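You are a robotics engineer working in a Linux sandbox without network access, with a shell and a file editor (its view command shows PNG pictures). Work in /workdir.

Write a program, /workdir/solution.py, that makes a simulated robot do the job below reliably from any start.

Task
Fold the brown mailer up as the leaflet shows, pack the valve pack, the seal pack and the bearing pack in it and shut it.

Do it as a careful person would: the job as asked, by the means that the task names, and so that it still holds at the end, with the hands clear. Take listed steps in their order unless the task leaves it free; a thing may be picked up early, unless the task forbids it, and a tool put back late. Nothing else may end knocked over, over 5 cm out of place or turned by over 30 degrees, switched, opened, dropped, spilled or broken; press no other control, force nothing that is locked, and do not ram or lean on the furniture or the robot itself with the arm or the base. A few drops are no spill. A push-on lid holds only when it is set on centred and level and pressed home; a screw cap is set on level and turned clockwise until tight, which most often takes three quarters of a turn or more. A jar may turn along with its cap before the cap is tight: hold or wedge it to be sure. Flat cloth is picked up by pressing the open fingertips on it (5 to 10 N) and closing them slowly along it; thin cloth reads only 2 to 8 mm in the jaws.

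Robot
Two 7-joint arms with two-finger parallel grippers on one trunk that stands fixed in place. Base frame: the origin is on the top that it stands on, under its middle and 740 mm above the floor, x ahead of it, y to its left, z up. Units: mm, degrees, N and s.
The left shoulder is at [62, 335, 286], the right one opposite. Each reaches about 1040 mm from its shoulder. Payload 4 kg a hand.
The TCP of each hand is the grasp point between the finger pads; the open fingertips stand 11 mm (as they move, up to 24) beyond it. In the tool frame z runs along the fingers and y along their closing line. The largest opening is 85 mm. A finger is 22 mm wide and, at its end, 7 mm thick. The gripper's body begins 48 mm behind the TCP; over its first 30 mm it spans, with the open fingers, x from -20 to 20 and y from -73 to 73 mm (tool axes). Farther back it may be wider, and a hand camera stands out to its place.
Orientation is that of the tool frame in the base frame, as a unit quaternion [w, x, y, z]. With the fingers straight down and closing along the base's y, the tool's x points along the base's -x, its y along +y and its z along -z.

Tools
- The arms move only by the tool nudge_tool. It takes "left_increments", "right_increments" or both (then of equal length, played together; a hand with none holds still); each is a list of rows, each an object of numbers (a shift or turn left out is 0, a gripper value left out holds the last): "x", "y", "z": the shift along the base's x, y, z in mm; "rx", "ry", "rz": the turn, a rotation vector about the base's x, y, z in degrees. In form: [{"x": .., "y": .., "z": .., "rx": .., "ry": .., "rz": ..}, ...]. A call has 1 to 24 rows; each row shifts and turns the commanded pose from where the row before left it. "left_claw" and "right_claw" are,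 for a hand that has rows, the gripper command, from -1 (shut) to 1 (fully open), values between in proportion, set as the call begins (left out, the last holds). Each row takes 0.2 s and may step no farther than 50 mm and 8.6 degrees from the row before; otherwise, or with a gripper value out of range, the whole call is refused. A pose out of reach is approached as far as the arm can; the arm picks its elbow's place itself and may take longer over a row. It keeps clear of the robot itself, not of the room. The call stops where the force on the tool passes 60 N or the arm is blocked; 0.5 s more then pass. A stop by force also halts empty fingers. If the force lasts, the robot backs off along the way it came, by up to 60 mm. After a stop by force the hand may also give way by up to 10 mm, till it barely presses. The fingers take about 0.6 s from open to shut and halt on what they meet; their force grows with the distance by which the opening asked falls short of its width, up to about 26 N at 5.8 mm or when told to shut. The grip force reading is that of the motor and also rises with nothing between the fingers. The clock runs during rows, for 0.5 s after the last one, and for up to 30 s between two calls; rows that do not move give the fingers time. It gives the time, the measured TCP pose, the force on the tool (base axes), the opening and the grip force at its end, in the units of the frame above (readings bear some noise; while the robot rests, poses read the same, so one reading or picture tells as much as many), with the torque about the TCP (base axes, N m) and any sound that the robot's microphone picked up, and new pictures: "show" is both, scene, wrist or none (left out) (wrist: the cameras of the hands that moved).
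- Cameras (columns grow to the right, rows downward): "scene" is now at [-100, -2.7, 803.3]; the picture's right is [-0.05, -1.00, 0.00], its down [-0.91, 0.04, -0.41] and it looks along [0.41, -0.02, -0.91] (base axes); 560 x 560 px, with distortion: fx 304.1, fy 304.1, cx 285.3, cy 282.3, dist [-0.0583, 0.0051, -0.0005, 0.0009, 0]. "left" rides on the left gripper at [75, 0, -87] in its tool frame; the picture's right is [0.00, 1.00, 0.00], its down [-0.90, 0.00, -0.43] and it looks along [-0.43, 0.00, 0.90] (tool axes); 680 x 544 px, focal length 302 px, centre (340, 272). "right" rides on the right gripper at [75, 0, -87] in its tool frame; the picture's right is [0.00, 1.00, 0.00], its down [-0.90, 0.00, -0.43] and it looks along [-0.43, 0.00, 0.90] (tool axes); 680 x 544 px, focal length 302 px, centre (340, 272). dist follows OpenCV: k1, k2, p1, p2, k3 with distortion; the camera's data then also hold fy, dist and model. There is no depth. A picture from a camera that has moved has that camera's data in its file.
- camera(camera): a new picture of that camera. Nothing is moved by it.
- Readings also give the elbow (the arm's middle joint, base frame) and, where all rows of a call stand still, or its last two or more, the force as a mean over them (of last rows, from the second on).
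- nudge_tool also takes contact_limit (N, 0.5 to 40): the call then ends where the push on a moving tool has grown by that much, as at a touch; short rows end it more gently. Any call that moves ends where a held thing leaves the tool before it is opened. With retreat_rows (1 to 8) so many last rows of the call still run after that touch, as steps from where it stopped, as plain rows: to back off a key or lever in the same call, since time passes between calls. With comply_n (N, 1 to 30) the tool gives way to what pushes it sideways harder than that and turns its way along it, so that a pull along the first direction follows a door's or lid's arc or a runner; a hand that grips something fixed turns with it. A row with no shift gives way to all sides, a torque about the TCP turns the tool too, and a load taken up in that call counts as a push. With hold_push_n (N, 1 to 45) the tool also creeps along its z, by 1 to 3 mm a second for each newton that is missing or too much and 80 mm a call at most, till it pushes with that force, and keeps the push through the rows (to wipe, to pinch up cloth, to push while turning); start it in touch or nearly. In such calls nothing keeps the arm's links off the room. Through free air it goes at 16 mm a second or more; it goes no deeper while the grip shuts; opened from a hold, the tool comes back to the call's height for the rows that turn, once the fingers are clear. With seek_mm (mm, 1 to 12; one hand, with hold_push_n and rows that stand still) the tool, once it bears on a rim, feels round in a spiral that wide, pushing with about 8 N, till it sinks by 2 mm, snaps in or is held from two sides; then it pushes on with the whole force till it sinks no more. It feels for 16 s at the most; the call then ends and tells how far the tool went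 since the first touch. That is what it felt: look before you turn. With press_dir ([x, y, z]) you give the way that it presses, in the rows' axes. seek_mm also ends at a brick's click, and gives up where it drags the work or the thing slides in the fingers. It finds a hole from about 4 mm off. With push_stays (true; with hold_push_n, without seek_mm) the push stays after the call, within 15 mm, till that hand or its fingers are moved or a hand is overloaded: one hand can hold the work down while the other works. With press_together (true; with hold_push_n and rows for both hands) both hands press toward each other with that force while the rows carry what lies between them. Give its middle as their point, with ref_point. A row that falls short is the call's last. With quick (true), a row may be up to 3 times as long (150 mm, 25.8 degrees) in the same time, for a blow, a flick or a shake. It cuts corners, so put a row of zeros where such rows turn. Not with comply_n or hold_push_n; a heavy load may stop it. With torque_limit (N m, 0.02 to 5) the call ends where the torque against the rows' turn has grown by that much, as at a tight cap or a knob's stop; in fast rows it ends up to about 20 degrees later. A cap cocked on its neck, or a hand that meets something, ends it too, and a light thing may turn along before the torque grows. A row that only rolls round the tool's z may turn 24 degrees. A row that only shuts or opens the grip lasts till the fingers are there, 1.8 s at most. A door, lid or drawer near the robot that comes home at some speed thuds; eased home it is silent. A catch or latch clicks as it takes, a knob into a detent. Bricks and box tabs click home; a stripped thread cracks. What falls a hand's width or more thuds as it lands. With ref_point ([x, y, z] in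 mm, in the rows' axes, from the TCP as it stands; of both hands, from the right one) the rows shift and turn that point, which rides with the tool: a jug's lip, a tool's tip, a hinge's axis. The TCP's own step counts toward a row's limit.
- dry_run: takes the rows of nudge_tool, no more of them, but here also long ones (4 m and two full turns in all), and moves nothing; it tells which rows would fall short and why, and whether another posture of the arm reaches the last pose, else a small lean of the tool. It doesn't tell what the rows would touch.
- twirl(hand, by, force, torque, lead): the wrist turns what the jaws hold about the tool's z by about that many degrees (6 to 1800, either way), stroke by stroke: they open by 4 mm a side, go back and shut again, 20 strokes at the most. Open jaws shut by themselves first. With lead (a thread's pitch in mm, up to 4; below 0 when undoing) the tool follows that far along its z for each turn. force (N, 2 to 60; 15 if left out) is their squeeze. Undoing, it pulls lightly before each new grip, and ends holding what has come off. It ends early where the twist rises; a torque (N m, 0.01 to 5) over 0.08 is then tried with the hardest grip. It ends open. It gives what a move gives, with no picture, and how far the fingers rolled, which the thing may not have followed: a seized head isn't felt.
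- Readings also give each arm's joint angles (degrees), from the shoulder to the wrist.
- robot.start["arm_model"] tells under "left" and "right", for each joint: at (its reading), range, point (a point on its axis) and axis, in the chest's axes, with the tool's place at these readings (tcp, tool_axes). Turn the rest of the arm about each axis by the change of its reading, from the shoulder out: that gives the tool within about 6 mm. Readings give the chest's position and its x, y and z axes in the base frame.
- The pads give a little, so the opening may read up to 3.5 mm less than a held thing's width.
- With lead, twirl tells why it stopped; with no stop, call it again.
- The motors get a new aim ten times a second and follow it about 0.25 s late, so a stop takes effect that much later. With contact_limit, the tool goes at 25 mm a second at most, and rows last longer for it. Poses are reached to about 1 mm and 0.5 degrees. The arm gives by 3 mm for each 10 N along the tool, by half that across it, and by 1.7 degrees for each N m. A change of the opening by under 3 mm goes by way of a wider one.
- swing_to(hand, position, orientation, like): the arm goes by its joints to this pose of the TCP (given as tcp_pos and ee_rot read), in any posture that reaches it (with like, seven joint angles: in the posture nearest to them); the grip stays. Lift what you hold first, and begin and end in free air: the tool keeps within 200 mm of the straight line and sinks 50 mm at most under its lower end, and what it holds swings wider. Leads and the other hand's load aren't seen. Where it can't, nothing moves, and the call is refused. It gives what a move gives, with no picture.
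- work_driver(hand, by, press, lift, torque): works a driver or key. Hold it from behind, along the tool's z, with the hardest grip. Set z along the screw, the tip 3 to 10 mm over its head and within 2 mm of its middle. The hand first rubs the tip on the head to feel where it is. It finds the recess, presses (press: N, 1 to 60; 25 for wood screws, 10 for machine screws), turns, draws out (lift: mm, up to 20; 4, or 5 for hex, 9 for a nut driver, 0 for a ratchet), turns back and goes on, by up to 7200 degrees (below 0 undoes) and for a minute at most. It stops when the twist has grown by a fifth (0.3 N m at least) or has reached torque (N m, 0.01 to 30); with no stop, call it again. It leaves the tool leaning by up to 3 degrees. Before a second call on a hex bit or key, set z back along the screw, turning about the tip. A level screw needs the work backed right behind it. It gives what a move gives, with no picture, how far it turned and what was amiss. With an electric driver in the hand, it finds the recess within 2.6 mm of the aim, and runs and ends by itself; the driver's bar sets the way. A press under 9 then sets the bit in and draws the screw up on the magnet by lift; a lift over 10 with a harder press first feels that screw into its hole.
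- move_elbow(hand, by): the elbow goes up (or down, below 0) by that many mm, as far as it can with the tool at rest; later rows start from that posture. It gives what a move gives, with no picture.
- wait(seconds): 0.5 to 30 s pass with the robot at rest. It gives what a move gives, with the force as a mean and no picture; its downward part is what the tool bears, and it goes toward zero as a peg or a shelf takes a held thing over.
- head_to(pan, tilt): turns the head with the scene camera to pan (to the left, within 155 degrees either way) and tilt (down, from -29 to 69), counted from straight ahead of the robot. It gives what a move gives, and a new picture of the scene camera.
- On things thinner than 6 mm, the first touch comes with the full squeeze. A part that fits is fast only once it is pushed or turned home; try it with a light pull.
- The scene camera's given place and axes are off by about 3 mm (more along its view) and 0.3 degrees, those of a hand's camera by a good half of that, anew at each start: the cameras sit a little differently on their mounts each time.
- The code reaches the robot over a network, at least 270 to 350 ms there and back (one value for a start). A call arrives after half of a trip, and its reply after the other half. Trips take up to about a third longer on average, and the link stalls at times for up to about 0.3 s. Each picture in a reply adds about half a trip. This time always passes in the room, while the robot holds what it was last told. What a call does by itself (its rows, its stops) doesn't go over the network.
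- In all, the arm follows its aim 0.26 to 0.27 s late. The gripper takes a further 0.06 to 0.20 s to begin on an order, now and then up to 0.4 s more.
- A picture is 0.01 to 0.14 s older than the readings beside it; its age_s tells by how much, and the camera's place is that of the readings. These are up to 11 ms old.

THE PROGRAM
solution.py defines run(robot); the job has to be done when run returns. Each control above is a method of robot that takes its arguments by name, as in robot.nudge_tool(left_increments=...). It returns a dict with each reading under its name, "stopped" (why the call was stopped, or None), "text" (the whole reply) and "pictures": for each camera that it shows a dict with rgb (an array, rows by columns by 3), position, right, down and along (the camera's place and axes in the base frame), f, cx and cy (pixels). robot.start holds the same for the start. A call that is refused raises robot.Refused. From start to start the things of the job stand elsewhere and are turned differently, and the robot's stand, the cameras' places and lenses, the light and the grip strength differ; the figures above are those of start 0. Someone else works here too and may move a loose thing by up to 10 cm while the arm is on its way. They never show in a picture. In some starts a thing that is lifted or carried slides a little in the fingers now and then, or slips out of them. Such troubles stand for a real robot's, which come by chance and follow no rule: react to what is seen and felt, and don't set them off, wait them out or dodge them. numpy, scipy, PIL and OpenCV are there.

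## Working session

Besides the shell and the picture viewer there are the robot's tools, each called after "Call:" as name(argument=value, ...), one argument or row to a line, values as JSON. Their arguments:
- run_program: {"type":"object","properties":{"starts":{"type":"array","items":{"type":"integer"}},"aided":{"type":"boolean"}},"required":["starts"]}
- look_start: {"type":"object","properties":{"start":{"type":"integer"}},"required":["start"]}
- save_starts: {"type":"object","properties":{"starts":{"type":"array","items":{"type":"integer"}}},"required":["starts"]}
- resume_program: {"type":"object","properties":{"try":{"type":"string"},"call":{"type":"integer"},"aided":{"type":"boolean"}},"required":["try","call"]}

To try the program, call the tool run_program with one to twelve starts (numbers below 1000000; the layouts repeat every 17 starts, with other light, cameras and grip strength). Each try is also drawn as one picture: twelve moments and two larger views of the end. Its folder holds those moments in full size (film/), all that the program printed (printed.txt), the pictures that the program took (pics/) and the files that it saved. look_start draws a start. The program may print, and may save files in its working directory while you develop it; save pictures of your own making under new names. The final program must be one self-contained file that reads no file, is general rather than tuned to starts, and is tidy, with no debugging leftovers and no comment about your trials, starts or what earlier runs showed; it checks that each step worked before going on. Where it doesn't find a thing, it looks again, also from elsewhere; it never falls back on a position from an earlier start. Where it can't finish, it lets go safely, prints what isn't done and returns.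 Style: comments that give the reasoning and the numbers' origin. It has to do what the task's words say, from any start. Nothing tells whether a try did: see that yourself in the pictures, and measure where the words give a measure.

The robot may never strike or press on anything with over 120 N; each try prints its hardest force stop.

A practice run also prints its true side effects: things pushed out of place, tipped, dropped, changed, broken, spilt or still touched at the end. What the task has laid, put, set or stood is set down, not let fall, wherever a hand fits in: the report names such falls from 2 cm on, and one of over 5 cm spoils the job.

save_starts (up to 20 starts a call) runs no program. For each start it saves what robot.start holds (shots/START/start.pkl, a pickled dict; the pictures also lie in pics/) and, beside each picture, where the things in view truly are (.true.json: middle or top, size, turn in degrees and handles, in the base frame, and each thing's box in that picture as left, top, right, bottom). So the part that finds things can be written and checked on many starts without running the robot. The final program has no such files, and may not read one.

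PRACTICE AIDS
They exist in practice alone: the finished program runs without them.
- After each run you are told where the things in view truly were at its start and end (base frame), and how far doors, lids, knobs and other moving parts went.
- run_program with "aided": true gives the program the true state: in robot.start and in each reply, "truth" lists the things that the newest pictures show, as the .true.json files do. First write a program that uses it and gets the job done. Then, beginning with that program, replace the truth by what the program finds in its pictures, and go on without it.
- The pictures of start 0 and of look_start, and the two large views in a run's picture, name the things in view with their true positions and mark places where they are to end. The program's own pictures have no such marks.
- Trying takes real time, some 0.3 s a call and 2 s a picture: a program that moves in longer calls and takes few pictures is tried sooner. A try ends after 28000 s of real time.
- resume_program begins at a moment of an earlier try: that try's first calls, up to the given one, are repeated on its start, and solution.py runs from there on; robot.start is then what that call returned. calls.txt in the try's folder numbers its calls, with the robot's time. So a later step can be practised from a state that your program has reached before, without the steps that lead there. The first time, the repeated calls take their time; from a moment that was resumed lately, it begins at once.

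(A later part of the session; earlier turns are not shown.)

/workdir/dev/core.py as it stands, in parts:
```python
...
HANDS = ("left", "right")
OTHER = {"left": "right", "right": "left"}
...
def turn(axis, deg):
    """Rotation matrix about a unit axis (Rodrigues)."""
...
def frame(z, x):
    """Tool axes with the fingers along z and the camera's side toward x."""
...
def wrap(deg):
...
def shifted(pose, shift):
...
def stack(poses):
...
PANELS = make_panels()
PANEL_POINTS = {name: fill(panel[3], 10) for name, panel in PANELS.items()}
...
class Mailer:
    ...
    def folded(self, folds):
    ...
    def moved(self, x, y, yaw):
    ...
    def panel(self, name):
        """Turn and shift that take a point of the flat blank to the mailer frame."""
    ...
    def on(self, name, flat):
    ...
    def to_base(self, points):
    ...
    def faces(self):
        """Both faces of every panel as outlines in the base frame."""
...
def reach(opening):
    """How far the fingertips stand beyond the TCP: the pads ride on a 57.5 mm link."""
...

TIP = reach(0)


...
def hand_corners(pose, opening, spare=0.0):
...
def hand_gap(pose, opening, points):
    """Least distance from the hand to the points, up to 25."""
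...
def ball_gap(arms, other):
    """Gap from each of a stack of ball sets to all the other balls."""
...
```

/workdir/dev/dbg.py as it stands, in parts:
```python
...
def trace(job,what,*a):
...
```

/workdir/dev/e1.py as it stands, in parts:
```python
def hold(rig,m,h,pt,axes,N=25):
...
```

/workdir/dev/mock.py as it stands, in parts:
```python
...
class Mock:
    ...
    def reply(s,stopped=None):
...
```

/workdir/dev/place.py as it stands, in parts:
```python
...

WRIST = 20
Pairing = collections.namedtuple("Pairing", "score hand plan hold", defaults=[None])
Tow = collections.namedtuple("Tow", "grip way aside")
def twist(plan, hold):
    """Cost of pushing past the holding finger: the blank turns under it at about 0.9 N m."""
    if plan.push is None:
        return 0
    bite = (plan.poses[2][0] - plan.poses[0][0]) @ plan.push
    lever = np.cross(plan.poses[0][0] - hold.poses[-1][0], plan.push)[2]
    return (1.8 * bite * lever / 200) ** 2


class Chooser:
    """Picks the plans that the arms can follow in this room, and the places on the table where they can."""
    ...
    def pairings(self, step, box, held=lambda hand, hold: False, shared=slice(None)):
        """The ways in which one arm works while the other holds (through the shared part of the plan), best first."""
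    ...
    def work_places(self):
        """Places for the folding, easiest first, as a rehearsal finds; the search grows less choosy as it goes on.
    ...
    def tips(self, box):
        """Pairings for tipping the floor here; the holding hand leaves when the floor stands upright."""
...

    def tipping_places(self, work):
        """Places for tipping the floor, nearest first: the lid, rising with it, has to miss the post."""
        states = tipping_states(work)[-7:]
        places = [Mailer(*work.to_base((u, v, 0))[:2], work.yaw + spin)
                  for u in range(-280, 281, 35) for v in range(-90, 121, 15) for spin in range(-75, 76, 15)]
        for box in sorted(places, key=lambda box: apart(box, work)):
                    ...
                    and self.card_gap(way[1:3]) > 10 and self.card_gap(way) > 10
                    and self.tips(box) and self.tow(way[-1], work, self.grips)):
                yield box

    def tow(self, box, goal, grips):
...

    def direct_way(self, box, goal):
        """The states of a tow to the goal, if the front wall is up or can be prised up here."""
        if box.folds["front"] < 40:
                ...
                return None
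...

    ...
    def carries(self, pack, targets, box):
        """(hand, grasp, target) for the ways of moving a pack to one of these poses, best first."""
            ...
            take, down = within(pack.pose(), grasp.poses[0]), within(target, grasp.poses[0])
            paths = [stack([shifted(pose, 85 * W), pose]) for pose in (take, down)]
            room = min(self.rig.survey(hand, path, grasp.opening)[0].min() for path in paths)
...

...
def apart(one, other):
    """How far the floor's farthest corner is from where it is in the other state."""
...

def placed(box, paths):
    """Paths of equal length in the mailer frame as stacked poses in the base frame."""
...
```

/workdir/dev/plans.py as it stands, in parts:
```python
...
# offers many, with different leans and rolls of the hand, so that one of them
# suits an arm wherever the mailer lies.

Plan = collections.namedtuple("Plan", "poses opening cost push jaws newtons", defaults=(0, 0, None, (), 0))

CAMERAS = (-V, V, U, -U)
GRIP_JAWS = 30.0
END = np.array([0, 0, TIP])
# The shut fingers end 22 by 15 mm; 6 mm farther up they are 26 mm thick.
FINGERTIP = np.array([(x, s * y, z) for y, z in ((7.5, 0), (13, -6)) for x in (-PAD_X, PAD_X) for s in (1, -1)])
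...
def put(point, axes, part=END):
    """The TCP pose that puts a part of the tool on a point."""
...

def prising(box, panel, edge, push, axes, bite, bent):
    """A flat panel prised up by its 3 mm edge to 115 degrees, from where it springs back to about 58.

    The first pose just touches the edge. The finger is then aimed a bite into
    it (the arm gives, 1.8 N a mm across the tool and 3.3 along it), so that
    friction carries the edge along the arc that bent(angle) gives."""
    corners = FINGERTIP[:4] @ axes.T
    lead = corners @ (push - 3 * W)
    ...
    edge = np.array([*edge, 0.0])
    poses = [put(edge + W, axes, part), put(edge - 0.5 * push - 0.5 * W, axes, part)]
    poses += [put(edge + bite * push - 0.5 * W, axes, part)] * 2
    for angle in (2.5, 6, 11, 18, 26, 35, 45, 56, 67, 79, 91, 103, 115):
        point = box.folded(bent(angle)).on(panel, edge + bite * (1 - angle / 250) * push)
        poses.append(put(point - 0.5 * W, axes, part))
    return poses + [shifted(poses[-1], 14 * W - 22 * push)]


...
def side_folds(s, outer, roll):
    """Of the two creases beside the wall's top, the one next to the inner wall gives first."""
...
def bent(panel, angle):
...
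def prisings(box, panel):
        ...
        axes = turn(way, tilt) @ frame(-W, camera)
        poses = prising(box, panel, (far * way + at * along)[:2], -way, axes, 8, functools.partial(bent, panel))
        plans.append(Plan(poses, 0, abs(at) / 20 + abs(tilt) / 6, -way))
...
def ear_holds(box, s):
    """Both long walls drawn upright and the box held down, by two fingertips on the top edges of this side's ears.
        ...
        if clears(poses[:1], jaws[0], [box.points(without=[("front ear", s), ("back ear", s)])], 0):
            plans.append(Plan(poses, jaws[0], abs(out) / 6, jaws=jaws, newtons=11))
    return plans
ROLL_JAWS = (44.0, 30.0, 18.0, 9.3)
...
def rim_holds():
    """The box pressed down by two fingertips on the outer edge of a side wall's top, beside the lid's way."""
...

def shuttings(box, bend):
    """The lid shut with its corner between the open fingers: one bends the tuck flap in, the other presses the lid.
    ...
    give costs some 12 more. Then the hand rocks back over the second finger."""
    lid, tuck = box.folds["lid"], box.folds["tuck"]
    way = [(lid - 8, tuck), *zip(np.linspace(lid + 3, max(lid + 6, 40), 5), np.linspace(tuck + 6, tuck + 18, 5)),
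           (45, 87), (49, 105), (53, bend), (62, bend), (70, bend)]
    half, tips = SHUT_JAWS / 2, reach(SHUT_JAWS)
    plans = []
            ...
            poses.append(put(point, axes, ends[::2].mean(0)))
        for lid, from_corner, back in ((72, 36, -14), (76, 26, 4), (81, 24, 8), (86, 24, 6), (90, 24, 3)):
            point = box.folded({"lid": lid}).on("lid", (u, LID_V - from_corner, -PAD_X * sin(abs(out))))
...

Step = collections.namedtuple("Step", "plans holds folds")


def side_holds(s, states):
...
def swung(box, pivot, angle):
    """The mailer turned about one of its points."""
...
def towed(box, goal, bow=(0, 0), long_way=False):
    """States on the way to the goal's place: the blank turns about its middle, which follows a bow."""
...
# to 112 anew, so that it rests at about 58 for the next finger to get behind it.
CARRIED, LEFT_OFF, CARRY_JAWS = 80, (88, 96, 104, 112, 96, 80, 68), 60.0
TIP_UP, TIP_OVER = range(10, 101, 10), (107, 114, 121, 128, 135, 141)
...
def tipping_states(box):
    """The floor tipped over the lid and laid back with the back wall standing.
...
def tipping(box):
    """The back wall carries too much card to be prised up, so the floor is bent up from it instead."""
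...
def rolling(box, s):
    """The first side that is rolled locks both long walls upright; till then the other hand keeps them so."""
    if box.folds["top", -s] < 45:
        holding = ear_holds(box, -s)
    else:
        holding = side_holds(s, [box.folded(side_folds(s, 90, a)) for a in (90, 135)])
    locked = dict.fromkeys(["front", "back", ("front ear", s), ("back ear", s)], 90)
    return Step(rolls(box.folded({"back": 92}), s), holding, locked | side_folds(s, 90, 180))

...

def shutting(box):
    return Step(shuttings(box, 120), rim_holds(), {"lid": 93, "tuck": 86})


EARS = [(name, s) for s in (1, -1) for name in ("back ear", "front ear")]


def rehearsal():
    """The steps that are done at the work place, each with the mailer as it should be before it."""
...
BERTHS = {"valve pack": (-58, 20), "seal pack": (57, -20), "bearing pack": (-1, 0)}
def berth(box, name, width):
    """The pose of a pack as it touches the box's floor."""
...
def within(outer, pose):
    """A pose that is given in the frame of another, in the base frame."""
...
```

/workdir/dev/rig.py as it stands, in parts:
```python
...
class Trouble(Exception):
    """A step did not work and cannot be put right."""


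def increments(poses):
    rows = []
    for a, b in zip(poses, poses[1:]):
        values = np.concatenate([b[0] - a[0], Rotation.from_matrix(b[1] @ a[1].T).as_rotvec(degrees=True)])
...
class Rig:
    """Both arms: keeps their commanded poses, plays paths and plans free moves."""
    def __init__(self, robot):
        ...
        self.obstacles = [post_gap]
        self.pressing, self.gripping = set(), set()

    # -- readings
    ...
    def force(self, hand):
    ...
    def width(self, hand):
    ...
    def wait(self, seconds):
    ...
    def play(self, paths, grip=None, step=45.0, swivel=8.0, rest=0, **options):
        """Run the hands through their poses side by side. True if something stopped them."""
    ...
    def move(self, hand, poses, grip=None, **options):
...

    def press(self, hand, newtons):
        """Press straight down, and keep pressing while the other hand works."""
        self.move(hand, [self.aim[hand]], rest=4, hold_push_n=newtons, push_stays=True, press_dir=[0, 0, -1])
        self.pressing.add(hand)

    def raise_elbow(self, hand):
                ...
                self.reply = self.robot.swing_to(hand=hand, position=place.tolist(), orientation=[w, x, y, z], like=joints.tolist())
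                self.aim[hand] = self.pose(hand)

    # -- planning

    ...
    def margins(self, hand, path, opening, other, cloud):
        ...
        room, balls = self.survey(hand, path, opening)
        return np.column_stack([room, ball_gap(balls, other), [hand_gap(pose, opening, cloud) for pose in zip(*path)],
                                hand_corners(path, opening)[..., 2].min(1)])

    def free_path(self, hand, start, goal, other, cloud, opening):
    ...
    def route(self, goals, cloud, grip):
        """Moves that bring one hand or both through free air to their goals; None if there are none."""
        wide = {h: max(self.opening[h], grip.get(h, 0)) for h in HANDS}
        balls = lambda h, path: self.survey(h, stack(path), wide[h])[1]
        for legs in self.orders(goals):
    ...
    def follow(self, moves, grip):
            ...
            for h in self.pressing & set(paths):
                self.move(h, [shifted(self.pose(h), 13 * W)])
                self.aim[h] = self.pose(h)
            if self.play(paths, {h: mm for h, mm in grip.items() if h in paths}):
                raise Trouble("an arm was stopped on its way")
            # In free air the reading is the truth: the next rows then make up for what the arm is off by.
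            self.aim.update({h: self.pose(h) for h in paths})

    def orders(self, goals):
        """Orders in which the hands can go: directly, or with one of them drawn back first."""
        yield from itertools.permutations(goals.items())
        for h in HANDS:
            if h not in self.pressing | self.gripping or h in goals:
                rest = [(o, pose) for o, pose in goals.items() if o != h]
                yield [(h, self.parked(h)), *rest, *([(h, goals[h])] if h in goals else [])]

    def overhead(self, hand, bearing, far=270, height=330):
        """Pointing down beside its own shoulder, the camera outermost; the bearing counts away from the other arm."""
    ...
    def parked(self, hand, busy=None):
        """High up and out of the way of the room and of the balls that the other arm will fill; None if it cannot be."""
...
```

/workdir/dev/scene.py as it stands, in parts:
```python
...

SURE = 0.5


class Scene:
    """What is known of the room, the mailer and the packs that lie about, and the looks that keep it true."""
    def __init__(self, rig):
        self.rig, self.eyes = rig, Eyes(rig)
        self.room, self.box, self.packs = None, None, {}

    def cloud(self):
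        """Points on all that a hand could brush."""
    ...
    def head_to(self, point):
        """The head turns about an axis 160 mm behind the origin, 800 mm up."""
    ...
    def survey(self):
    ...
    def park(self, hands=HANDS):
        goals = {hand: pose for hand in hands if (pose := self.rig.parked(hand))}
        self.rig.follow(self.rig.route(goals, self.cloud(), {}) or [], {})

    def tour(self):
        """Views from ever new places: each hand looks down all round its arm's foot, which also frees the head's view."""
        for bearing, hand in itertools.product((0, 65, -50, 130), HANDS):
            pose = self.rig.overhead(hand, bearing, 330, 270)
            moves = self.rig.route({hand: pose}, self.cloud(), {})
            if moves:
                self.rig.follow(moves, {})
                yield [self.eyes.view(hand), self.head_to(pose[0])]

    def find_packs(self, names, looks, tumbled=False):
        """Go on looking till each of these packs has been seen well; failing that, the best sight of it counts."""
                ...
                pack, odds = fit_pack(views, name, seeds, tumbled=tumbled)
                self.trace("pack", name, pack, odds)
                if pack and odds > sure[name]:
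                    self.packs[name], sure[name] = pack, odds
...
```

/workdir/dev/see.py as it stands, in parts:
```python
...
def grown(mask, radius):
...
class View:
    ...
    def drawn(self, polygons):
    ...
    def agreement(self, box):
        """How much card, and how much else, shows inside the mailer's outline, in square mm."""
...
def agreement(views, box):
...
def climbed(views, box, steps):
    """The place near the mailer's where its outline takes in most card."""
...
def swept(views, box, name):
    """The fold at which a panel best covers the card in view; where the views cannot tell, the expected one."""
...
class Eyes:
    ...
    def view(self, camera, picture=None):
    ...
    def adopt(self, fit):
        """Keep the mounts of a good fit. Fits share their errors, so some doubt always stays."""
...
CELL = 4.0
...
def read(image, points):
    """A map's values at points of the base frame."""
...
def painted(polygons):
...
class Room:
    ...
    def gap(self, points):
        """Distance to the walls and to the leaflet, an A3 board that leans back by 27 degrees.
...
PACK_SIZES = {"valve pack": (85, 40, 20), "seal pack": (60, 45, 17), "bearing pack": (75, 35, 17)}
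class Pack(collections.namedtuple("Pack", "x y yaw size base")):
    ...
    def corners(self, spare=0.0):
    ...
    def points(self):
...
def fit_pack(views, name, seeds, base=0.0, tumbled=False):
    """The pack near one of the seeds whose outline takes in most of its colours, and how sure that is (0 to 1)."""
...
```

```bash
cd /workdir/dev; python3 - <<'EOF'
import re
def sub(f,a,b,n=1):
    s=open(f).read(); assert s.count(a)>=1,(f,a); open(f,'w').write(s.replace(a,b) if n==0 else s.replace(a,b,n))
# rig
sub('rig.py','''    """A step did not work and cannot be put right."""
''','''    """A step did not work and cannot be put right."""


class Slip(Trouble):
    """A move went wrong; after a new look it may be tried again."""
''')
sub('rig.py','''        self.pressing, self.gripping = set(), set()
''','''        self.pressing, self.gripping, self.laden = set(), set(), set()
''')
sub('rig.py','''    def press(self, hand, newtons):
        """Press straight down, and keep pressing while the other hand works."""
        self.move(hand, [self.aim[hand]], rest=4, hold_push_n=newtons, push_stays=True, press_dir=[0, 0, -1])
''','''    def stroke(self, hand, poses, grip=None, **options):
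        """A move that nothing should stop."""
        if self.move(hand, poses, grip, **options):
            raise Slip(self.reply["stopped"] or "a pose was out of reach")

    def settle(self, hand):
        """In free air the reading is the truth: the next rows then make up for what the arm is off by."""
        self.aim[hand] = self.pose(hand)

    def press(self, hand, newtons):
        """Press straight down, and keep pressing while the other hand works."""
        self.move(hand, [self.aim[hand]], rest=4, hold_push_n=newtons, push_stays=True, press_dir=[0, 0, -1])
''')
sub('rig.py','''                self.aim[hand] = self.pose(hand)

    # -- planning''','''                self.settle(hand)

    # -- planning''')
sub('rig.py','''        return np.column_stack([room, ball_gap(balls, other), [hand_gap(pose, opening, cloud) for pose in zip(*path)],
                                hand_corners(path, opening)[..., 2].min(1)])
''','''        gaps = [hand_gap(pose, opening, cloud) for pose in zip(*path)]
        if hand in self.laden:
            # A pack lies within 48 mm of the fingertips.
            gaps = np.minimum(gaps, cdist(path[0] + path[1] @ END, cloud).min(1) - 48)
        return np.column_stack([room, ball_gap(balls, other), gaps, hand_corners(path, opening)[..., 2].min(1)])
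''')
sub('rig.py','''        wide = {h: max(self.opening[h], grip.get(h, 0)) for h in HANDS}
''','''        wide = {h: max(self.opening[h], grip.get(h, 0), round(self.width(h)) * (h in self.laden)) for h in HANDS}
''')
sub('rig.py','''                self.move(h, [shifted(self.pose(h), 13 * W)])
                self.aim[h] = self.pose(h)
            if self.play(paths, {h: mm for h, mm in grip.items() if h in paths}):
                raise Trouble("an arm was stopped on its way")
            # In free air the reading is the truth: the next rows then make up for what the arm is off by.
            self.aim.update({h: self.pose(h) for h in paths})
''','''                self.move(h, [shifted(self.pose(h), 13 * W)])
                self.settle(h)
            if self.play(paths, {h: mm for h, mm in grip.items() if h in paths}):
                raise Slip("an arm was stopped on its way")
            for h in paths:
                self.settle(h)

    def go(self, goals, cloud, grip=None):
        """Route and follow. False if there is no way."""
        moves = self.route(goals, cloud, grip or {})
        self.follow(moves or [], grip or {})
        return moves is not None
''')
sub('rig.py','''            if h not in self.pressing | self.gripping or h in goals:
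                rest = [(o, pose) for o, pose in goals.items() if o != h]
                yield [(h, self.parked(h)), *rest, *([(h, goals[h])] if h in goals else [])]
''','''            if (h not in self.pressing | self.gripping or h in goals) and (aside := self.parked(h)):
                rest = [(o, pose) for o, pose in goals.items() if o != h]
                yield [(h, aside), *rest, *([(h, goals[h])] if h in goals else [])]
''')
sub('core.py','''TIP = reach(0)
''','''END = reach(0) * W
''')
# plans
sub('plans.py','END = np.array([0, 0, TIP])\n','')
sub('plans.py','''Plan = collections.namedtuple("Plan", "poses opening cost push jaws newtons", defaults=(0, 0, None, (), 0))
''','''# A way of holding also has the jaws' opening at each pose, the force to press
# with, and the folds that it brings about.

Plan = collections.namedtuple("Plan", "poses opening cost push jaws newtons folds", defaults=(0, 0, None, (), 0, {}))
''')
sub('plans.py','''# suits an arm wherever the mailer lies.

# A way''','''# suits an arm wherever the mailer lies.
# A way''')
sub('plans.py','''def prising(box, panel, edge, push, axes, bite, bent):
    """A flat panel prised up by its 3 mm edge to 115 degrees, from where it springs back to about 58.

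    The first pose just touches the edge. The finger is then aimed a bite into
    it (the arm gives, 1.8 N a mm across the tool and 3.3 along it), so that
    friction carries the edge along the arc that bent(angle) gives."""
''','''BITE = 8.0


def prising(box, panel, edge, push, axes):
    """A flat panel prised up by its 3 mm edge to 115 degrees, from where it springs back to about 58.

    The second pose just touches the edge. The finger is then aimed a bite into
    it (the arm gives, 1.8 N a mm across the tool and 3.3 along it), so that
    friction carries the edge along its arc."""
''')
sub('plans.py','''    poses = [put(edge + W, axes, part), put(edge - 0.5 * push - 0.5 * W, axes, part)]
    poses += [put(edge + bite * push - 0.5 * W, axes, part)] * 2
    for angle in (2.5, 6, 11, 18, 26, 35, 45, 56, 67, 79, 91, 103, 115):
        point = box.folded(bent(angle)).on(panel, edge + bite * (1 - angle / 250) * push)
''','''    poses = [put(edge + ahead * push + up * W, axes, part) for ahead, up in ((-7, 13), (0, 1), (-0.5, -0.5), (BITE, -0.5))]
    for angle in (2.5, 6, 11, 18, 26, 35, 45, 56, 67, 79, 91, 103, 115):
        point = box.folded(bent(panel, angle)).on(panel, edge + BITE * (1 - angle / 250) * push)
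''')
sub('plans.py','-way, axes, 8, functools.partial(bent, panel))','-way, axes)')
sub('plans.py','jaws=jaws, newtons=11))','jaws=jaws, newtons=11, folds=goal))')
sub('plans.py','CARRY_JAWS = 80, (88, 96, 104, 112, 96, 80, 68), 60.0','CARRY_JAWS = 80, (88, 96, 104, 112, 96, 80, 68), 72.0')
sub('plans.py','''    lid, tuck = box.folds["lid"], box.folds["tuck"]
    way = [(lid - 8, tuck), *zip(np.linspace(lid + 3, max(lid + 6, 40), 5), np.linspace(tuck + 6, tuck + 18, 5)),
           (45, 87), (49, 105), (53, bend), (62, bend), (70, bend)]
''','''    lid, tuck = box.folds["back"] + box.folds["lid"] - 90, box.folds["tuck"]
    box = box.folded({"back": 90})
    way = [(lid - 8, tuck), *zip(np.linspace(lid + 3, max(lid + 6, 40), 5), np.linspace(tuck + 6, tuck + 18, 5)),
           *((max(a, lid + 6), max(b, tuck + 18)) for a, b in ((45, 87), (49, 105), (53, 120), (62, 120), (70, 120)))]
''')
sub('plans.py','def shuttings(box, bend):','def shuttings(box):')
sub('plans.py','shuttings(box, 120)','shuttings(box)')
sub('plans.py','(86, 24, 6), (90, 24, 3)):','(86, 24, 6), (90, 24, 3), (92, 24, 2)):')
sub('plans.py','''def shutting(box):
    return Step(shuttings(box), rim_holds(), {"lid": 93, "tuck": 86})
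''','''def shutting(box):
    return Step(shuttings(box), rim_holds(), {"back": 87, "lid": 94, "tuck": 86})
''')
sub('plans.py','''    if box.folds["top", -s] < 45:
        holding = ear_holds(box, -s)
    else:
        holding = side_holds(s, [box.folded(side_folds(s, 90, a)) for a in (90, 135)])
    locked = dict.fromkeys(["front", "back", ("front ear", s), ("back ear", s)], 90)
''','''    if box.folds["top", -s] < 75:
        holding = ear_holds(box, -s)
    else:
        holding = side_holds(s, [box.folded(side_folds(s, 90, a)) for a in (90, 135)])
    locked = dict.fromkeys(["front", "back", *EARS], 90)
''')
sub('plans.py','''EARS = [(name, s) for s in (1, -1) for name in ("back ear", "front ear")]


''','')
sub('plans.py','''Step = collections.namedtuple("Step", "plans holds folds")
''','''Step = collections.namedtuple("Step", "plans holds folds")
EARS = [(name, s) for s in (1, -1) for name in ("back ear", "front ear")]
''')
sub('place.py','''    bite = (plan.poses[2][0] - plan.poses[0][0]) @ plan.push
    lever = np.cross(plan.poses[0][0] - hold.poses[-1][0], plan.push)[2]
    return (1.8 * bite * lever / 200) ** 2
''','''    lever = np.cross(plan.poses[1][0] - hold.poses[-1][0], plan.push)[2]
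    return (1.8 * BITE * lever / 200) ** 2
''')
# scene
sub('scene.py','''                self.trace("pack", name, pack, odds)
''','')
sub('scene.py','''        self.room, self.box, self.packs = None, None, {}
''','''        self.room, self.box, self.packs = None, None, {}
        self.doubts = {}
''')
sub('scene.py','''        goals = {hand: pose for hand in hands if (pose := self.rig.parked(hand))}
        self.rig.follow(self.rig.route(goals, self.cloud(), {}) or [], {})
''','''        return self.rig.go({hand: pose for hand in hands if (pose := self.rig.parked(hand))}, self.cloud())

    def expect(self, folds, doubt=MOVED):
        """Take these creases to be folded about so till the next look. Those that were never bent stay flat."""
        self.box = self.box.folded(folds)
        self.doubts |= {name: doubt for name, angle in folds.items() if angle}

    def look(self):
        """Find the mailer's place and folds anew, starting from what is expected."""
        eyes = self.eyes
        views = [self.head_to(self.box.origin), *map(eyes.view, HANDS)]
        fit = self.fitted(views, self.box, 5)
        if fit.stray > STRAY:
            # It has slid, or someone has moved it.
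            fit = min(fit, self.fitted(views, climbed(views, self.box, (48, 24, 12, 6, 3)), 6), key=lambda fit: fit.stray)
        elif fit.edges > 150 and not any(self.box.folds["top", s] for s in (1, -1)):
            eyes.adopt(fit)
        # Card creeps, and what stays hidden stays in doubt.
        self.doubts = {name: min(np.hypot(fit.spread[name], 3.5), doubt if doubt <= LOCKED else MOVED) for name, doubt in self.doubts.items()}
        self.box = fit.box
        return self.box

    def fitted(self, views, guess, far):
        """The better of two fits: from the guess, and from the folds that a sweep of each doubtful panel finds."""
        other = guess
        for name in PANELS:
            if self.doubts.get(name, 0) > MOVED / 2:
                other = swept(views, other, name)
        guesses = [guess, other][:1 + (max(abs(other.folds[name] - guess.folds[name]) for name in PANELS) > 10)]
        fits = [self.eyes.fit(views, box, self.doubts, far) for box in guesses]
        return max(fits, key=lambda fit: agreement(views, fit.box))
''')
sub('scene.py','''            pose = self.rig.overhead(hand, bearing, 330, 270)
            moves = self.rig.route({hand: pose}, self.cloud(), {})
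            if moves:
                self.rig.follow(moves, {})
''','''            pose = self.rig.overhead(hand, bearing, 330, 270)
            if self.rig.go({hand: pose}, self.cloud()):
''')
sub('scene.py','SURE = 0.5\n','''# A pack counts as found from SURE on. A fit is poor if more than STRAY of its outline shows no card.
SURE, STRAY = 0.5, 0.06
# Degrees by which a fold may be off: of a panel that was just worked on, and of one that is locked in.
MOVED, LOCKED = 15.0, 1.5
''')
EOF
grep -n "TIP\b" *.py | head
cat > job.py <<'EOF'


# ----------------------------------------------------------------- the job

def split(items, *lengths):
    cuts = np.cumsum(lengths).tolist()
    return [items[a:b] for a, b in zip((0, *cuts), (*cuts, None))]


def bent_apart(one, other, panels):
    """How far these panels' corners lie from where they are in the other state, in the mailer frame."""
    return max((np.linalg.norm(one.on(name, PANEL_POINTS[name]) - other.on(name, PANEL_POINTS[name]), axis=1).max()
                for name in panels), default=0)


# The front wall can be gripped from 40 degrees on; the back wall counts as raised from 55.
RAISED = {"front": 40, "back": 55}


class Job:
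    def __init__(self, robot):
        self.rig = Rig(robot)
        self.scene = Scene(self.rig)
        self.chooser = self.hold = self.taken = None

    # -- what all steps share

    def holds_so(self, hand, hold):
        return hand in self.rig.pressing and max(gap(self.hold.poses[-1], hold.poses[-1])) < 0.5

    def approach(self, step):
        """Bring one hand to the start of the best plan that it can get to, and the other over the place to hold."""
        rig, box = self.rig, self.scene.box
        for way in self.chooser.pairings(step, box, self.holds_so)[:8]:
            helper = OTHER[way.hand]
            goals = {way.hand: box.place(way.plan.poses[0])}
            if not self.holds_so(helper, way.hold):
                goals[helper] = box.place(way.hold.poses[0])
            self.let_go(goals)
            if rig.go(goals, self.scene.cloud(), {way.hand: way.plan.opening, helper: way.hold.opening}):
                return way
        raise Trouble("the arms find no way to work together")

    def hold_down(self, hand, hold):
        rig, box = self.rig, self.scene.box
        for pose, jaws in zip(hold.poses[1:], hold.jaws[1:]):
            rig.stroke(hand, [box.place(pose)], jaws, step=15)
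        if hold.opening == GRIP_JAWS:
            self.check_card(hand)
        rig.press(hand, hold.newtons)
        self.hold = hold
        self.scene.expect(hold.folds, MOVED / 2)

    def begin(self, make, *part):
        """Get ready for a step; gives the working hand, its plan and its path.

        The step is planned anew if a look from close by shows the mailer to lie otherwise."""
        scene = self.scene
        for _ in range(3):
            planned = scene.box
            step = make(planned, *part)
            way = self.approach(step)
            if apart(planned, scene.look()) < 12 and bent_apart(planned, scene.box, step.folds) < 6:
                break
        if OTHER[way.hand] not in self.rig.pressing:
            self.hold_down(OTHER[way.hand], way.hold)
            scene.look()
        self.before = scene.box
        scene.expect(step.folds)
        return way.hand, way.plan, [scene.box.place(pose) for pose in way.plan.poses]

    def check_card(self, hand):
        """Card reads about 3 mm in the jaws."""
        self.rig.gripping.add(hand)
        if not 1 < self.rig.width(hand) < 6:
            raise Slip("the fingers missed the card")

    def take(self, hand, pose):
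        self.rig.stroke(hand, [pose], step=25)
        self.rig.move(hand, [pose], 0)
        self.check_card(hand)

    def let_go(self, hands=HANDS):
        rig = self.rig
        for hand in rig.gripping & set(hands):
            rig.gripping.discard(hand)
            at = rig.pose(hand)
            rig.move(hand, [at] * 2 + [drawn(at, 45)], GRIP_JAWS + 8)

    def attempt(self, action, *part):
        """Do an action, as far as it goes, and look what came of it."""
        with contextlib.suppress(Slip):
            action(*part)
            return self.scene.look()
        self.let_go()
        return self.scene.look()

    def insist(self, panel, aim, least, action, *part):
        """Repeat an action till the panel rests at the aim; in the end the least will do."""
        for _ in range(3):
            if self.attempt(action, *part).folds[panel] >= aim:
                return
        if self.scene.box.folds[panel] < least:
            raise Trouble("a panel does not stay folded")

    # -- front and back walls

    def raise_long_walls(self):
        scene = self.scene
        scene.survey()
        self.chooser = Chooser(self.rig, scene.room)
        work, tip = self.chooser.places(scene.box)
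        self.clear_way(work, tip)
        for _ in range(10):
            box = scene.box
            tipped = box.folds["back"] > RAISED["back"]
            if tipped and apart(box, work) < 20:
                return self.insist("front", 72, 62, self.overfold)
            if box.folds["front"] > RAISED["front"]:
                self.attempt(self.haul, None if tipped else tip, work)
            elif tipped or box.folds["front"] or self.chooser.direct_way(box, tip):
                self.attempt(self.prise, "front")
            else:
                self.attempt(self.swing, tip)
        raise Trouble("the long walls do not come up")

    def swing(self, goal):
        found = self.chooser.swing(self.scene.box, goal)
        if not found:
            raise Trouble("there is no room to work on the mailer")
        pivot, angle, _ = found
        hand, _, path = self.begin(swinging, pivot, angle)
        self.scene.box = swung(self.scene.box, pivot, angle)
        self.rig.stroke(hand, path[1:], step=22)

    def prise(self, panel):
        """The finger feels for the edge 1 mm over the table, where no friction is felt, and the path moves with it."""
        rig = self.rig
        hand, plan, (_, touch, *path) = self.begin(prising_up, panel)
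        push, late = self.scene.box.axes @ plan.push, 0
        rig.stroke(hand, [shifted(touch, -6 * push)])
        rig.settle(hand)
        if self.before.folds[panel] < 6:
            if not rig.move(hand, [shifted(touch, mm * push) for mm in (-5, 6)], contact_limit=3, step=2):
                raise Slip("no edge was felt")
            late = np.clip((rig.pose(hand)[0] - touch[0]) @ push, -5, 5)
        path = [shifted(pose, late * push) for pose in path]
        rig.stroke(hand, [path[0], path[0], path[1], path[1]])
        rig.stroke(hand, path[1:-1])
        rig.stroke(hand, path[-1:])

    def haul(self, tip, work):
        """With the front wall in hand: to the tipping place, the floor tipped, on to the work place; as far as one grip serves."""
        rig, scene, chooser = self.rig, self.scene, self.chooser
        planned = scene.box
        for tow in chooser.hauls(planned, tip, work):
            hand, poses = tow.grip.hand, tow.grip.plan.poses
            if rig.go({hand: planned.place(poses[0]), OTHER[hand]: tow.aside}, scene.cloud(), {hand: CARRY_JAWS}):
                break
        else:
            raise Trouble("no arm can move the mailer")
        if apart(planned, scene.look()) > 12:
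            return
        scene.expect({"front": CARRIED})
        self.take(hand, scene.box.place(poses[1]))
        self.drag(tow)
        if tow.grip.hold:
            self.tip_floor(tow.grip)
            tow = chooser.tow(scene.box, work, [tow.grip])
            if tow and rig.go({OTHER[hand]: tow.aside}, scene.cloud()):
                self.drag(tow)
        _, bending, easing, _ = split(self.in_hand(hand, poses), 2, 4, 3)
        scene.expect({"front": 58})
        rig.stroke(hand, bending, rest=8)
        rig.stroke(hand, easing)
        self.let_go()

    def in_hand(self, hand, poses):
        """The path of a grip on the front wall, shifted to where the hand has it now."""
        path = [self.scene.box.place(pose) for pose in poses]
        return [shifted(pose, (self.rig.aim[hand][0] - path[1][0]) * (1, 1, 0)) for pose in path]

    def drag(self, tow):
        """The wall is lifted by 1 mm on the way, which eases the friction."""
        path = [state.place(tow.grip.plan.poses[1]) for state in tow.way]
        self.scene.box = self.scene.box.moved(tow.way[-1].x, tow.way[-1].y, tow.way[-1].yaw)
        self.rig.stroke(tow.grip.hand, [shifted(pose, W) for pose in path[1:]] + path[-1:], step=25)

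    def tip_floor(self, grip):
        """The other hand holds the back wall flat till the floor stands upright.

        From there the floor itself pins the crease to the table, as a strut
        with 14 N, and can go on to 141 degrees."""
        rig, scene, hand, helper = self.rig, self.scene, grip.hand, OTHER[grip.hand]
        if not rig.go({helper: scene.look().place(grip.hold.poses[0])}, scene.cloud(), {helper: 0}):
            raise Slip("the other hand cannot get to the lid")
        box = scene.look()
        self.hold_down(helper, grip.hold)
        _, up, over, back = split(self.in_hand(hand, grip.plan.poses), 2 + len(LEFT_OFF), len(TIP_UP), len(TIP_OVER))
        scene.expect(self.chooser.tipping.folds)
        rig.stroke(hand, up + [shifted(up[-1], -3.5 * W)], rest=2)
        sink = 3.5 + np.clip((14 - rig.force(hand)[2]) / 3.3, -2, 3)
        rig.stroke(hand, [shifted(up[-1], -sink * W)])
        upright = tipping_states(box)[len(TIP_UP) - 1]
        aside = rig.parked(helper, rig.survey(hand, stack(over + back), 0)[1])
        left = aside and rig.go({helper: aside}, upright.to_base(upright.points()))
        if left:
            rig.stroke(hand, [shifted(pose, -sink * share * W) for pose, share in zip(over, (1, 0.8, 0.5, 0, 0, 0))], rest=18)
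            rig.stroke(hand, back)
        else:
            rig.stroke(hand, up[::-1] + back[-1:])
            raise Slip("the other hand cannot leave the lid")
        scene.expect({"front": CARRIED}, LOCKED * 2)
        scene.look()

    def overfold(self):
        hand, _, path = self.begin(overfolding)
        self.rig.stroke(hand, path[1:-4], rest=12)
        self.rig.stroke(hand, path[-4:])

    # -- ears and side walls

    def fold_ears(self):
        for ear in EARS:
            self.insist(ear, 70, 58, self.fold_ear, ear)

    def fold_ear(self, ear):
        hand, _, path = self.begin(ear_folding, ear)
        self.rig.stroke(hand, path[1:-3], rest=3)
        self.rig.stroke(hand, path[-3:])

    def raise_outer_walls(self):
        for s in (1, -1):
            self.insist(("inner", s), 42, 32, self.prise, ("inner", s))
            self.insist(("outer", s), 38, 28, self.bend, outer_lifting, s)

    def bend(self, make, *part):
        """Grip an end panel, take it round, wait a moment and ease it back."""
        hand, _, path = self.begin(make, *part)
        self.take(hand, path[1])
        self.rig.stroke(hand, path[2:-3], rest=3)
        self.rig.stroke(hand, path[-3:])
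        self.let_go([hand])

    def roll_inner_walls(self):
        for s in (1, -1):
            self.insist(("top", s), 80, 80, self.roll, s)

    def roll(self, s):
        """Only a full pinch brings the tabs over their slots, but it also jams them: the jaws ease while the palm presses."""
        rig, scene = self.rig, self.scene
        hand, _, path = self.begin(rolling, s)
        locked, scene.box = scene.box, self.before
        if min(self.before.folds["front"], self.before.folds["back"]) < 80:
            rig.stroke(OTHER[hand], [shifted(rig.pose(OTHER[hand]), 15 * W)])
            raise Slip("the long walls were not drawn upright")
        scene.expect(side_folds(s, 55, 75))
        _, bending, closing, pinching = split(path, 1, 6, 5)
        clicks = 0
        try:
            rig.stroke(hand, bending, step=20)
            rig.stroke(hand, closing)
            for pose, jaws in zip(pinching, (*ROLL_JAWS[1:-1], 0)):
                rig.stroke(hand, [pose] * 2, jaws)
            for jaws in (0, 6, 9.5) * 2:
                rig.move(hand, [rig.aim[hand]], jaws, rest=6, hold_push_n=45, press_dir=[0, 0, -1])
                clicks += rig.reply["text"].count("click")
                if clicks >= 2:
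                    scene.expect({name: locked.folds[name] for name in ("front", "back", *EARS)}, 3)
                    scene.expect(side_folds(s, 90, 180) | {ear: 90 for ear in EARS if ear[1] == s}, LOCKED)
                    break
        finally:
            at = rig.pose(hand)
            rig.move(hand, [shifted(at, 4 * W)] * 2 + [shifted(at, 80 * W - 12 * locked.axes[:, 1])], 25 if clicks >= 2 else 50)

    # -- packs

    def clear_way(self, work, tip):
        """Set packs aside that the card would sweep along, or that lie where the hands will work."""
        scene = self.scene
        box = scene.box
        way = self.chooser.direct_way(box, tip) or (self.chooser.swing(box, tip) or [[]])[-1]
        self.taken = swept_by([box, *way, *towed(tip, work)], 12) | swept_by([work.folded({"back": 90})], 40)
        for name, pack in list(scene.packs.items()):
            if read(self.taken, pack.points()).any():
                with contextlib.suppress(Trouble):
                    self.carry(name, self.spare_places)
                scene.find_packs([name] * (name not in scene.packs), scene.tour(), tumbled=True)
        scene.look()

    def spare_places(self, name):
        others = [cv2.convexHull(pack.corners(15)[:, :2].astype(np.float32))[:, 0] for n, pack in self.scene.packs.items() if n != name]
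        return self.chooser.spare_places(self.scene.packs[name], self.taken | painted(others))

    def berths(self, name):
        return [berth(self.scene.box, name, self.scene.packs[name].size[1])]

    def pack_all(self):
        for name in BERTHS:
            self.pack(name)

    def pack(self, name):
        scene = self.scene
        for _ in range(6):
            if name not in scene.packs:
                scene.find_packs([name], scene.tour(), tumbled=True)
            if name not in scene.packs:
                raise Trouble(f"the {name} is not in sight")
            direct = self.chooser.carries(scene.packs[name], self.berths(name), scene.box)
            with contextlib.suppress(Slip):
                self.carry(name, self.berths if direct else self.spare_places)
                if direct:
                    return
        raise Trouble(f"the {name} could not be brought into the box")

    def reach_over(self, name, targets):
        """Hover over a pack and see it from there; gives the hand, its grasp and the target."""
        rig, scene = self.rig, self.scene
        for _ in range(4):
            pack = scene.packs[name]
            for hand, grasp, target in self.chooser.carries(pack, targets(name), scene.box)[:8]:
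                over, above = (shifted(within(pose, grasp.poses[0]), HOVER * W) for pose in (pack.pose(), target))
                aside = rig.parked(OTHER[hand], rig.survey(hand, stack([over, above]), grasp.opening)[1])
                if aside and rig.go({hand: over, OTHER[hand]: aside}, scene.cloud(), {hand: grasp.opening}):
                    break
            else:
                raise Trouble(f"no arm can move the {name}")
            views = [scene.eyes.view(hand), scene.head_to(pack[:2])]
            seen, sure = fit_pack(views, name, [pack[:2]], tumbled=pack.size != PACK_SIZES[name])
            if seen and np.hypot(seen.x - pack.x, seen.y - pack.y) < 15 and seen.size == pack.size:
                scene.packs[name] = seen._replace(yaw=pack.yaw + wrap(2 * (seen.yaw - pack.yaw)) / 2)
                if abs(scene.packs[name].yaw - pack.yaw) < 15:
                    return hand, grasp, target
            else:
                scene.find_packs([name], itertools.chain([views], scene.tour()), tumbled=True)
                if name not in scene.packs:
                    break
        raise Slip(f"the {name} was lost from sight")

    def carry(self, name, targets):
        rig, scene = self.rig, self.scene
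        hand, grasp, target = self.reach_over(name, targets)
        pack = scene.packs.pop(name)
        take, down = (within(pose, grasp.poses[0]) for pose in (pack.pose(), target))

        def check():
            if abs(rig.width(hand) - pack.size[1]) > 8:
                raise Slip(f"the {name} is not in the hand")

        try:
            rig.stroke(hand, [shifted(take, 28 * W)], step=30)
            rig.stroke(hand, [take], step=5, contact_limit=6)
            rig.move(hand, [take] * 2, 0)
            rig.gripping.add(hand)
            rig.laden.add(hand)
            check()
            rig.stroke(hand, [shifted(take, HOVER * W)], step=30)
            check()
            if not rig.go({hand: shifted(down, HOVER * W)}, scene.cloud()):
                down, targets = take, None
            elif targets == self.berths:
                down = within(berth(scene.look(), name, pack.size[1]), grasp.poses[0])
            check()
            rig.stroke(hand, [shifted(down, 68 * W)])
            rig.move(hand, [shifted(down, -4 * W)], step=4, contact_limit=3)
            check()
        finally:
            rig.gripping.discard(hand)
            rig.laden.discard(hand)
            at = rig.pose(hand)
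            rig.move(hand, [at] * 2 + [shifted(drawn(at, 25), 60 * W)], pack.size[1] + 10)
        if targets != self.berths:
            place, axes = target if targets else pack.pose()
            scene.packs[name] = pack._replace(x=place[0], y=place[1], yaw=np.degrees(np.arctan2(axes[1, 0], axes[0, 0])))
        if not targets:
            raise Slip(f"no way was found to carry the {name}")

    # -- the lid

    def fold_flaps(self):
        for s in (1, -1):
            self.insist(("wing", s), 81, 72, self.fold_wing, s)
        self.insist("tuck", 45, 35, self.bend, tuck_folding)

    def fold_wing(self, s):
        """The finger goes on till the crease resists, and waits there while the card creeps."""
        rig = self.rig
        hand, _, path = self.begin(wing_folding, s)
        rig.stroke(hand, path[1:-3])
        rig.move(hand, [shifted(path[-4], -10 * self.before.axes @ self.before.panel("lid")[0][:, 2])], step=2, contact_limit=3.5)
        rig.wait(10)
        rig.stroke(hand, path[-3:])

    def shut_lid(self):
        for _ in range(3):
            box = self.attempt(self.shut)
            if box.folds["back"] + box.folds["lid"] > 174:
                return
        raise Trouble("the lid does not stay shut")

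    def shut(self):
        rig, scene = self.rig, self.scene
        hand, _, path = self.begin(shutting)
        lowering, bending, entering, closing = split(path, 7, 3, 2)
        try:
            rig.stroke(hand, lowering, step=15)
            rig.stroke(hand, bending, step=15)
            rig.stroke(hand, entering, contact_limit=8)
            rig.stroke(hand, closing, step=15, rest=5)
        except Slip:
            scene.expect({"lid": 35, "tuck": 65})
            raise
        finally:
            rig.move(hand, [shifted(rig.pose(hand), 60 * W)], step=12)

    def finish(self):
        self.let_go()
        if self.scene.box:
            with contextlib.suppress(Slip):
                self.scene.park()


STAGES = [("raise the front and back walls", Job.raise_long_walls), ("fold the ears in", Job.fold_ears),
          ("raise the outer walls", Job.raise_outer_walls), ("roll the inner walls into their slots", Job.roll_inner_walls),
          ("pack the three packs", Job.pack_all), ("fold the lid's wings and tuck flap", Job.fold_flaps),
          ("shut the lid", Job.shut_lid)]


def run(robot):
    job = Job(robot)
    for k, (_, stage) in enumerate(STAGES):
        try:
            stage(job)
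        except (Trouble, robot.Refused) as why:
            print(f"Stopped: {why}. Not done: " + "; ".join(name for name, _ in STAGES[k:]) + ".")
            break
    job.finish()
EOF
python3 - <<'EOF'
def sub(f,a,b,n=1):
    s=open(f).read(); assert s.count(a)>=1,(f,a); open(f,'w').write(s.replace(a,b,n))
sub('place.py','''    def tipping_places(self, work):
        """Places for tipping the floor, nearest first: the lid, rising with it, has to miss the post."""
''','''    def tipping_places(self, work):
        """Places for tipping the floor and their scores, nearest first: the lid, rising with it, has to miss the post."""
''')
sub('place.py','''                    and self.tips(box) and self.tow(way[-1], work, self.grips)):
                yield box
''','''                    and (tips := self.tips(box)) and self.tow(way[-1], work, self.grips)):
                yield box, tips[0].score

    def places(self, box):
        """Where to do the folding and where to tip the floor: the easier and the shorter the ways, the better."""
        for work in self.work_places():
            options = []
            for tip, score in self.tipping_places(work):
                options.append((min(score, 14) - apart(tip, work) / 25 - apart(tip, box) / 100, tip))
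                if score >= 14 or len(options) > 15:
                    break
            if options:
                return work, max(options, key=lambda option: option[0])[1]
        raise Trouble("there is no room to work on the mailer")
''')
sub('place.py','''    def direct_way(self''','''    def hauls(self, box, tip, work):
        """Tows to try in turn. On the way to the tipping place, grips that also serve there come first."""
        for grips in [self.grips] if tip is None else [self.tips(tip), self.grips * (apart(box, tip) > 20)]:
            grips = list(grips)
            for _ in range(4):
                tow = grips and self.tow(box, tip or work, grips)
                if not tow:
                    break
                yield tow
                grips = [grip for grip in grips if grip is not tow.grip]

    def direct_way(self''')
sub('place.py','shifted(pose, 85 * W), pose]','shifted(pose, HOVER * W), pose]')
sub('place.py','''WRIST = 20
''','''# The wrist's place among an arm's balls, and the height from which a pack is approached.
WRIST, HOVER = 20, 85.0
''')
sub('place.py','''def placed(box, paths):''','''def swept_by(states, mm):
    """The cells of the map within so many mm of the card in these states."""
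    return grown(painted([face for state in states for face in state.faces()[::2]]), round(mm / CELL)).astype(np.uint8)


def placed(box, paths):''')
EOF
cat > b.sh <<'EOF'
cd /workdir; cat dev/core.py dev/rig.py dev/see.py dev/scene.py dev/plans.py dev/place.py dev/job.py "$@" > solution.py
EOF
```

```text
base1.py:5:TIP=24.5
base1.py:60:    def P(s,pt,z=(0,0,-1),x=(0,1,0),off=(0,0,TIP)):
base1.py:62:    def loc(s,h,off=(0,0,TIP)):
base1.py:64:    def rep(s,h,tag='',off=(0,0,TIP)):
e1.py:2:    part=(0,0,TIP); P=lambda w:m.pose((*pt,w),axes,part)
e1.py:15:    E=(-PAD_X,0,TIP); A=frame(-W,-V); L=lambda v,w,u=30:m.pose((u,v,w),A,E)
e1.py:17:    rig.travel({'right':m.pose((0,45,40),H,(0,0,TIP)),'left':L(-136,40)},m.cloud(),{'left':0,'right':0})
e1.py:30:    B=frame(-W,-V); Eb=(PAD_X,0,TIP)
plans.py:15:FINGERTIP = np.array([(x, s * y, z) for y, z in ((7.5, 0), (13, -6)) for x in (-PAD_X, PAD_X) for s in (1, -1)])
plans.py:30:    return put(np.asarray(point, float) - (FINGERTIP @ axes.T)[:, 2].min() * W, axes)
```

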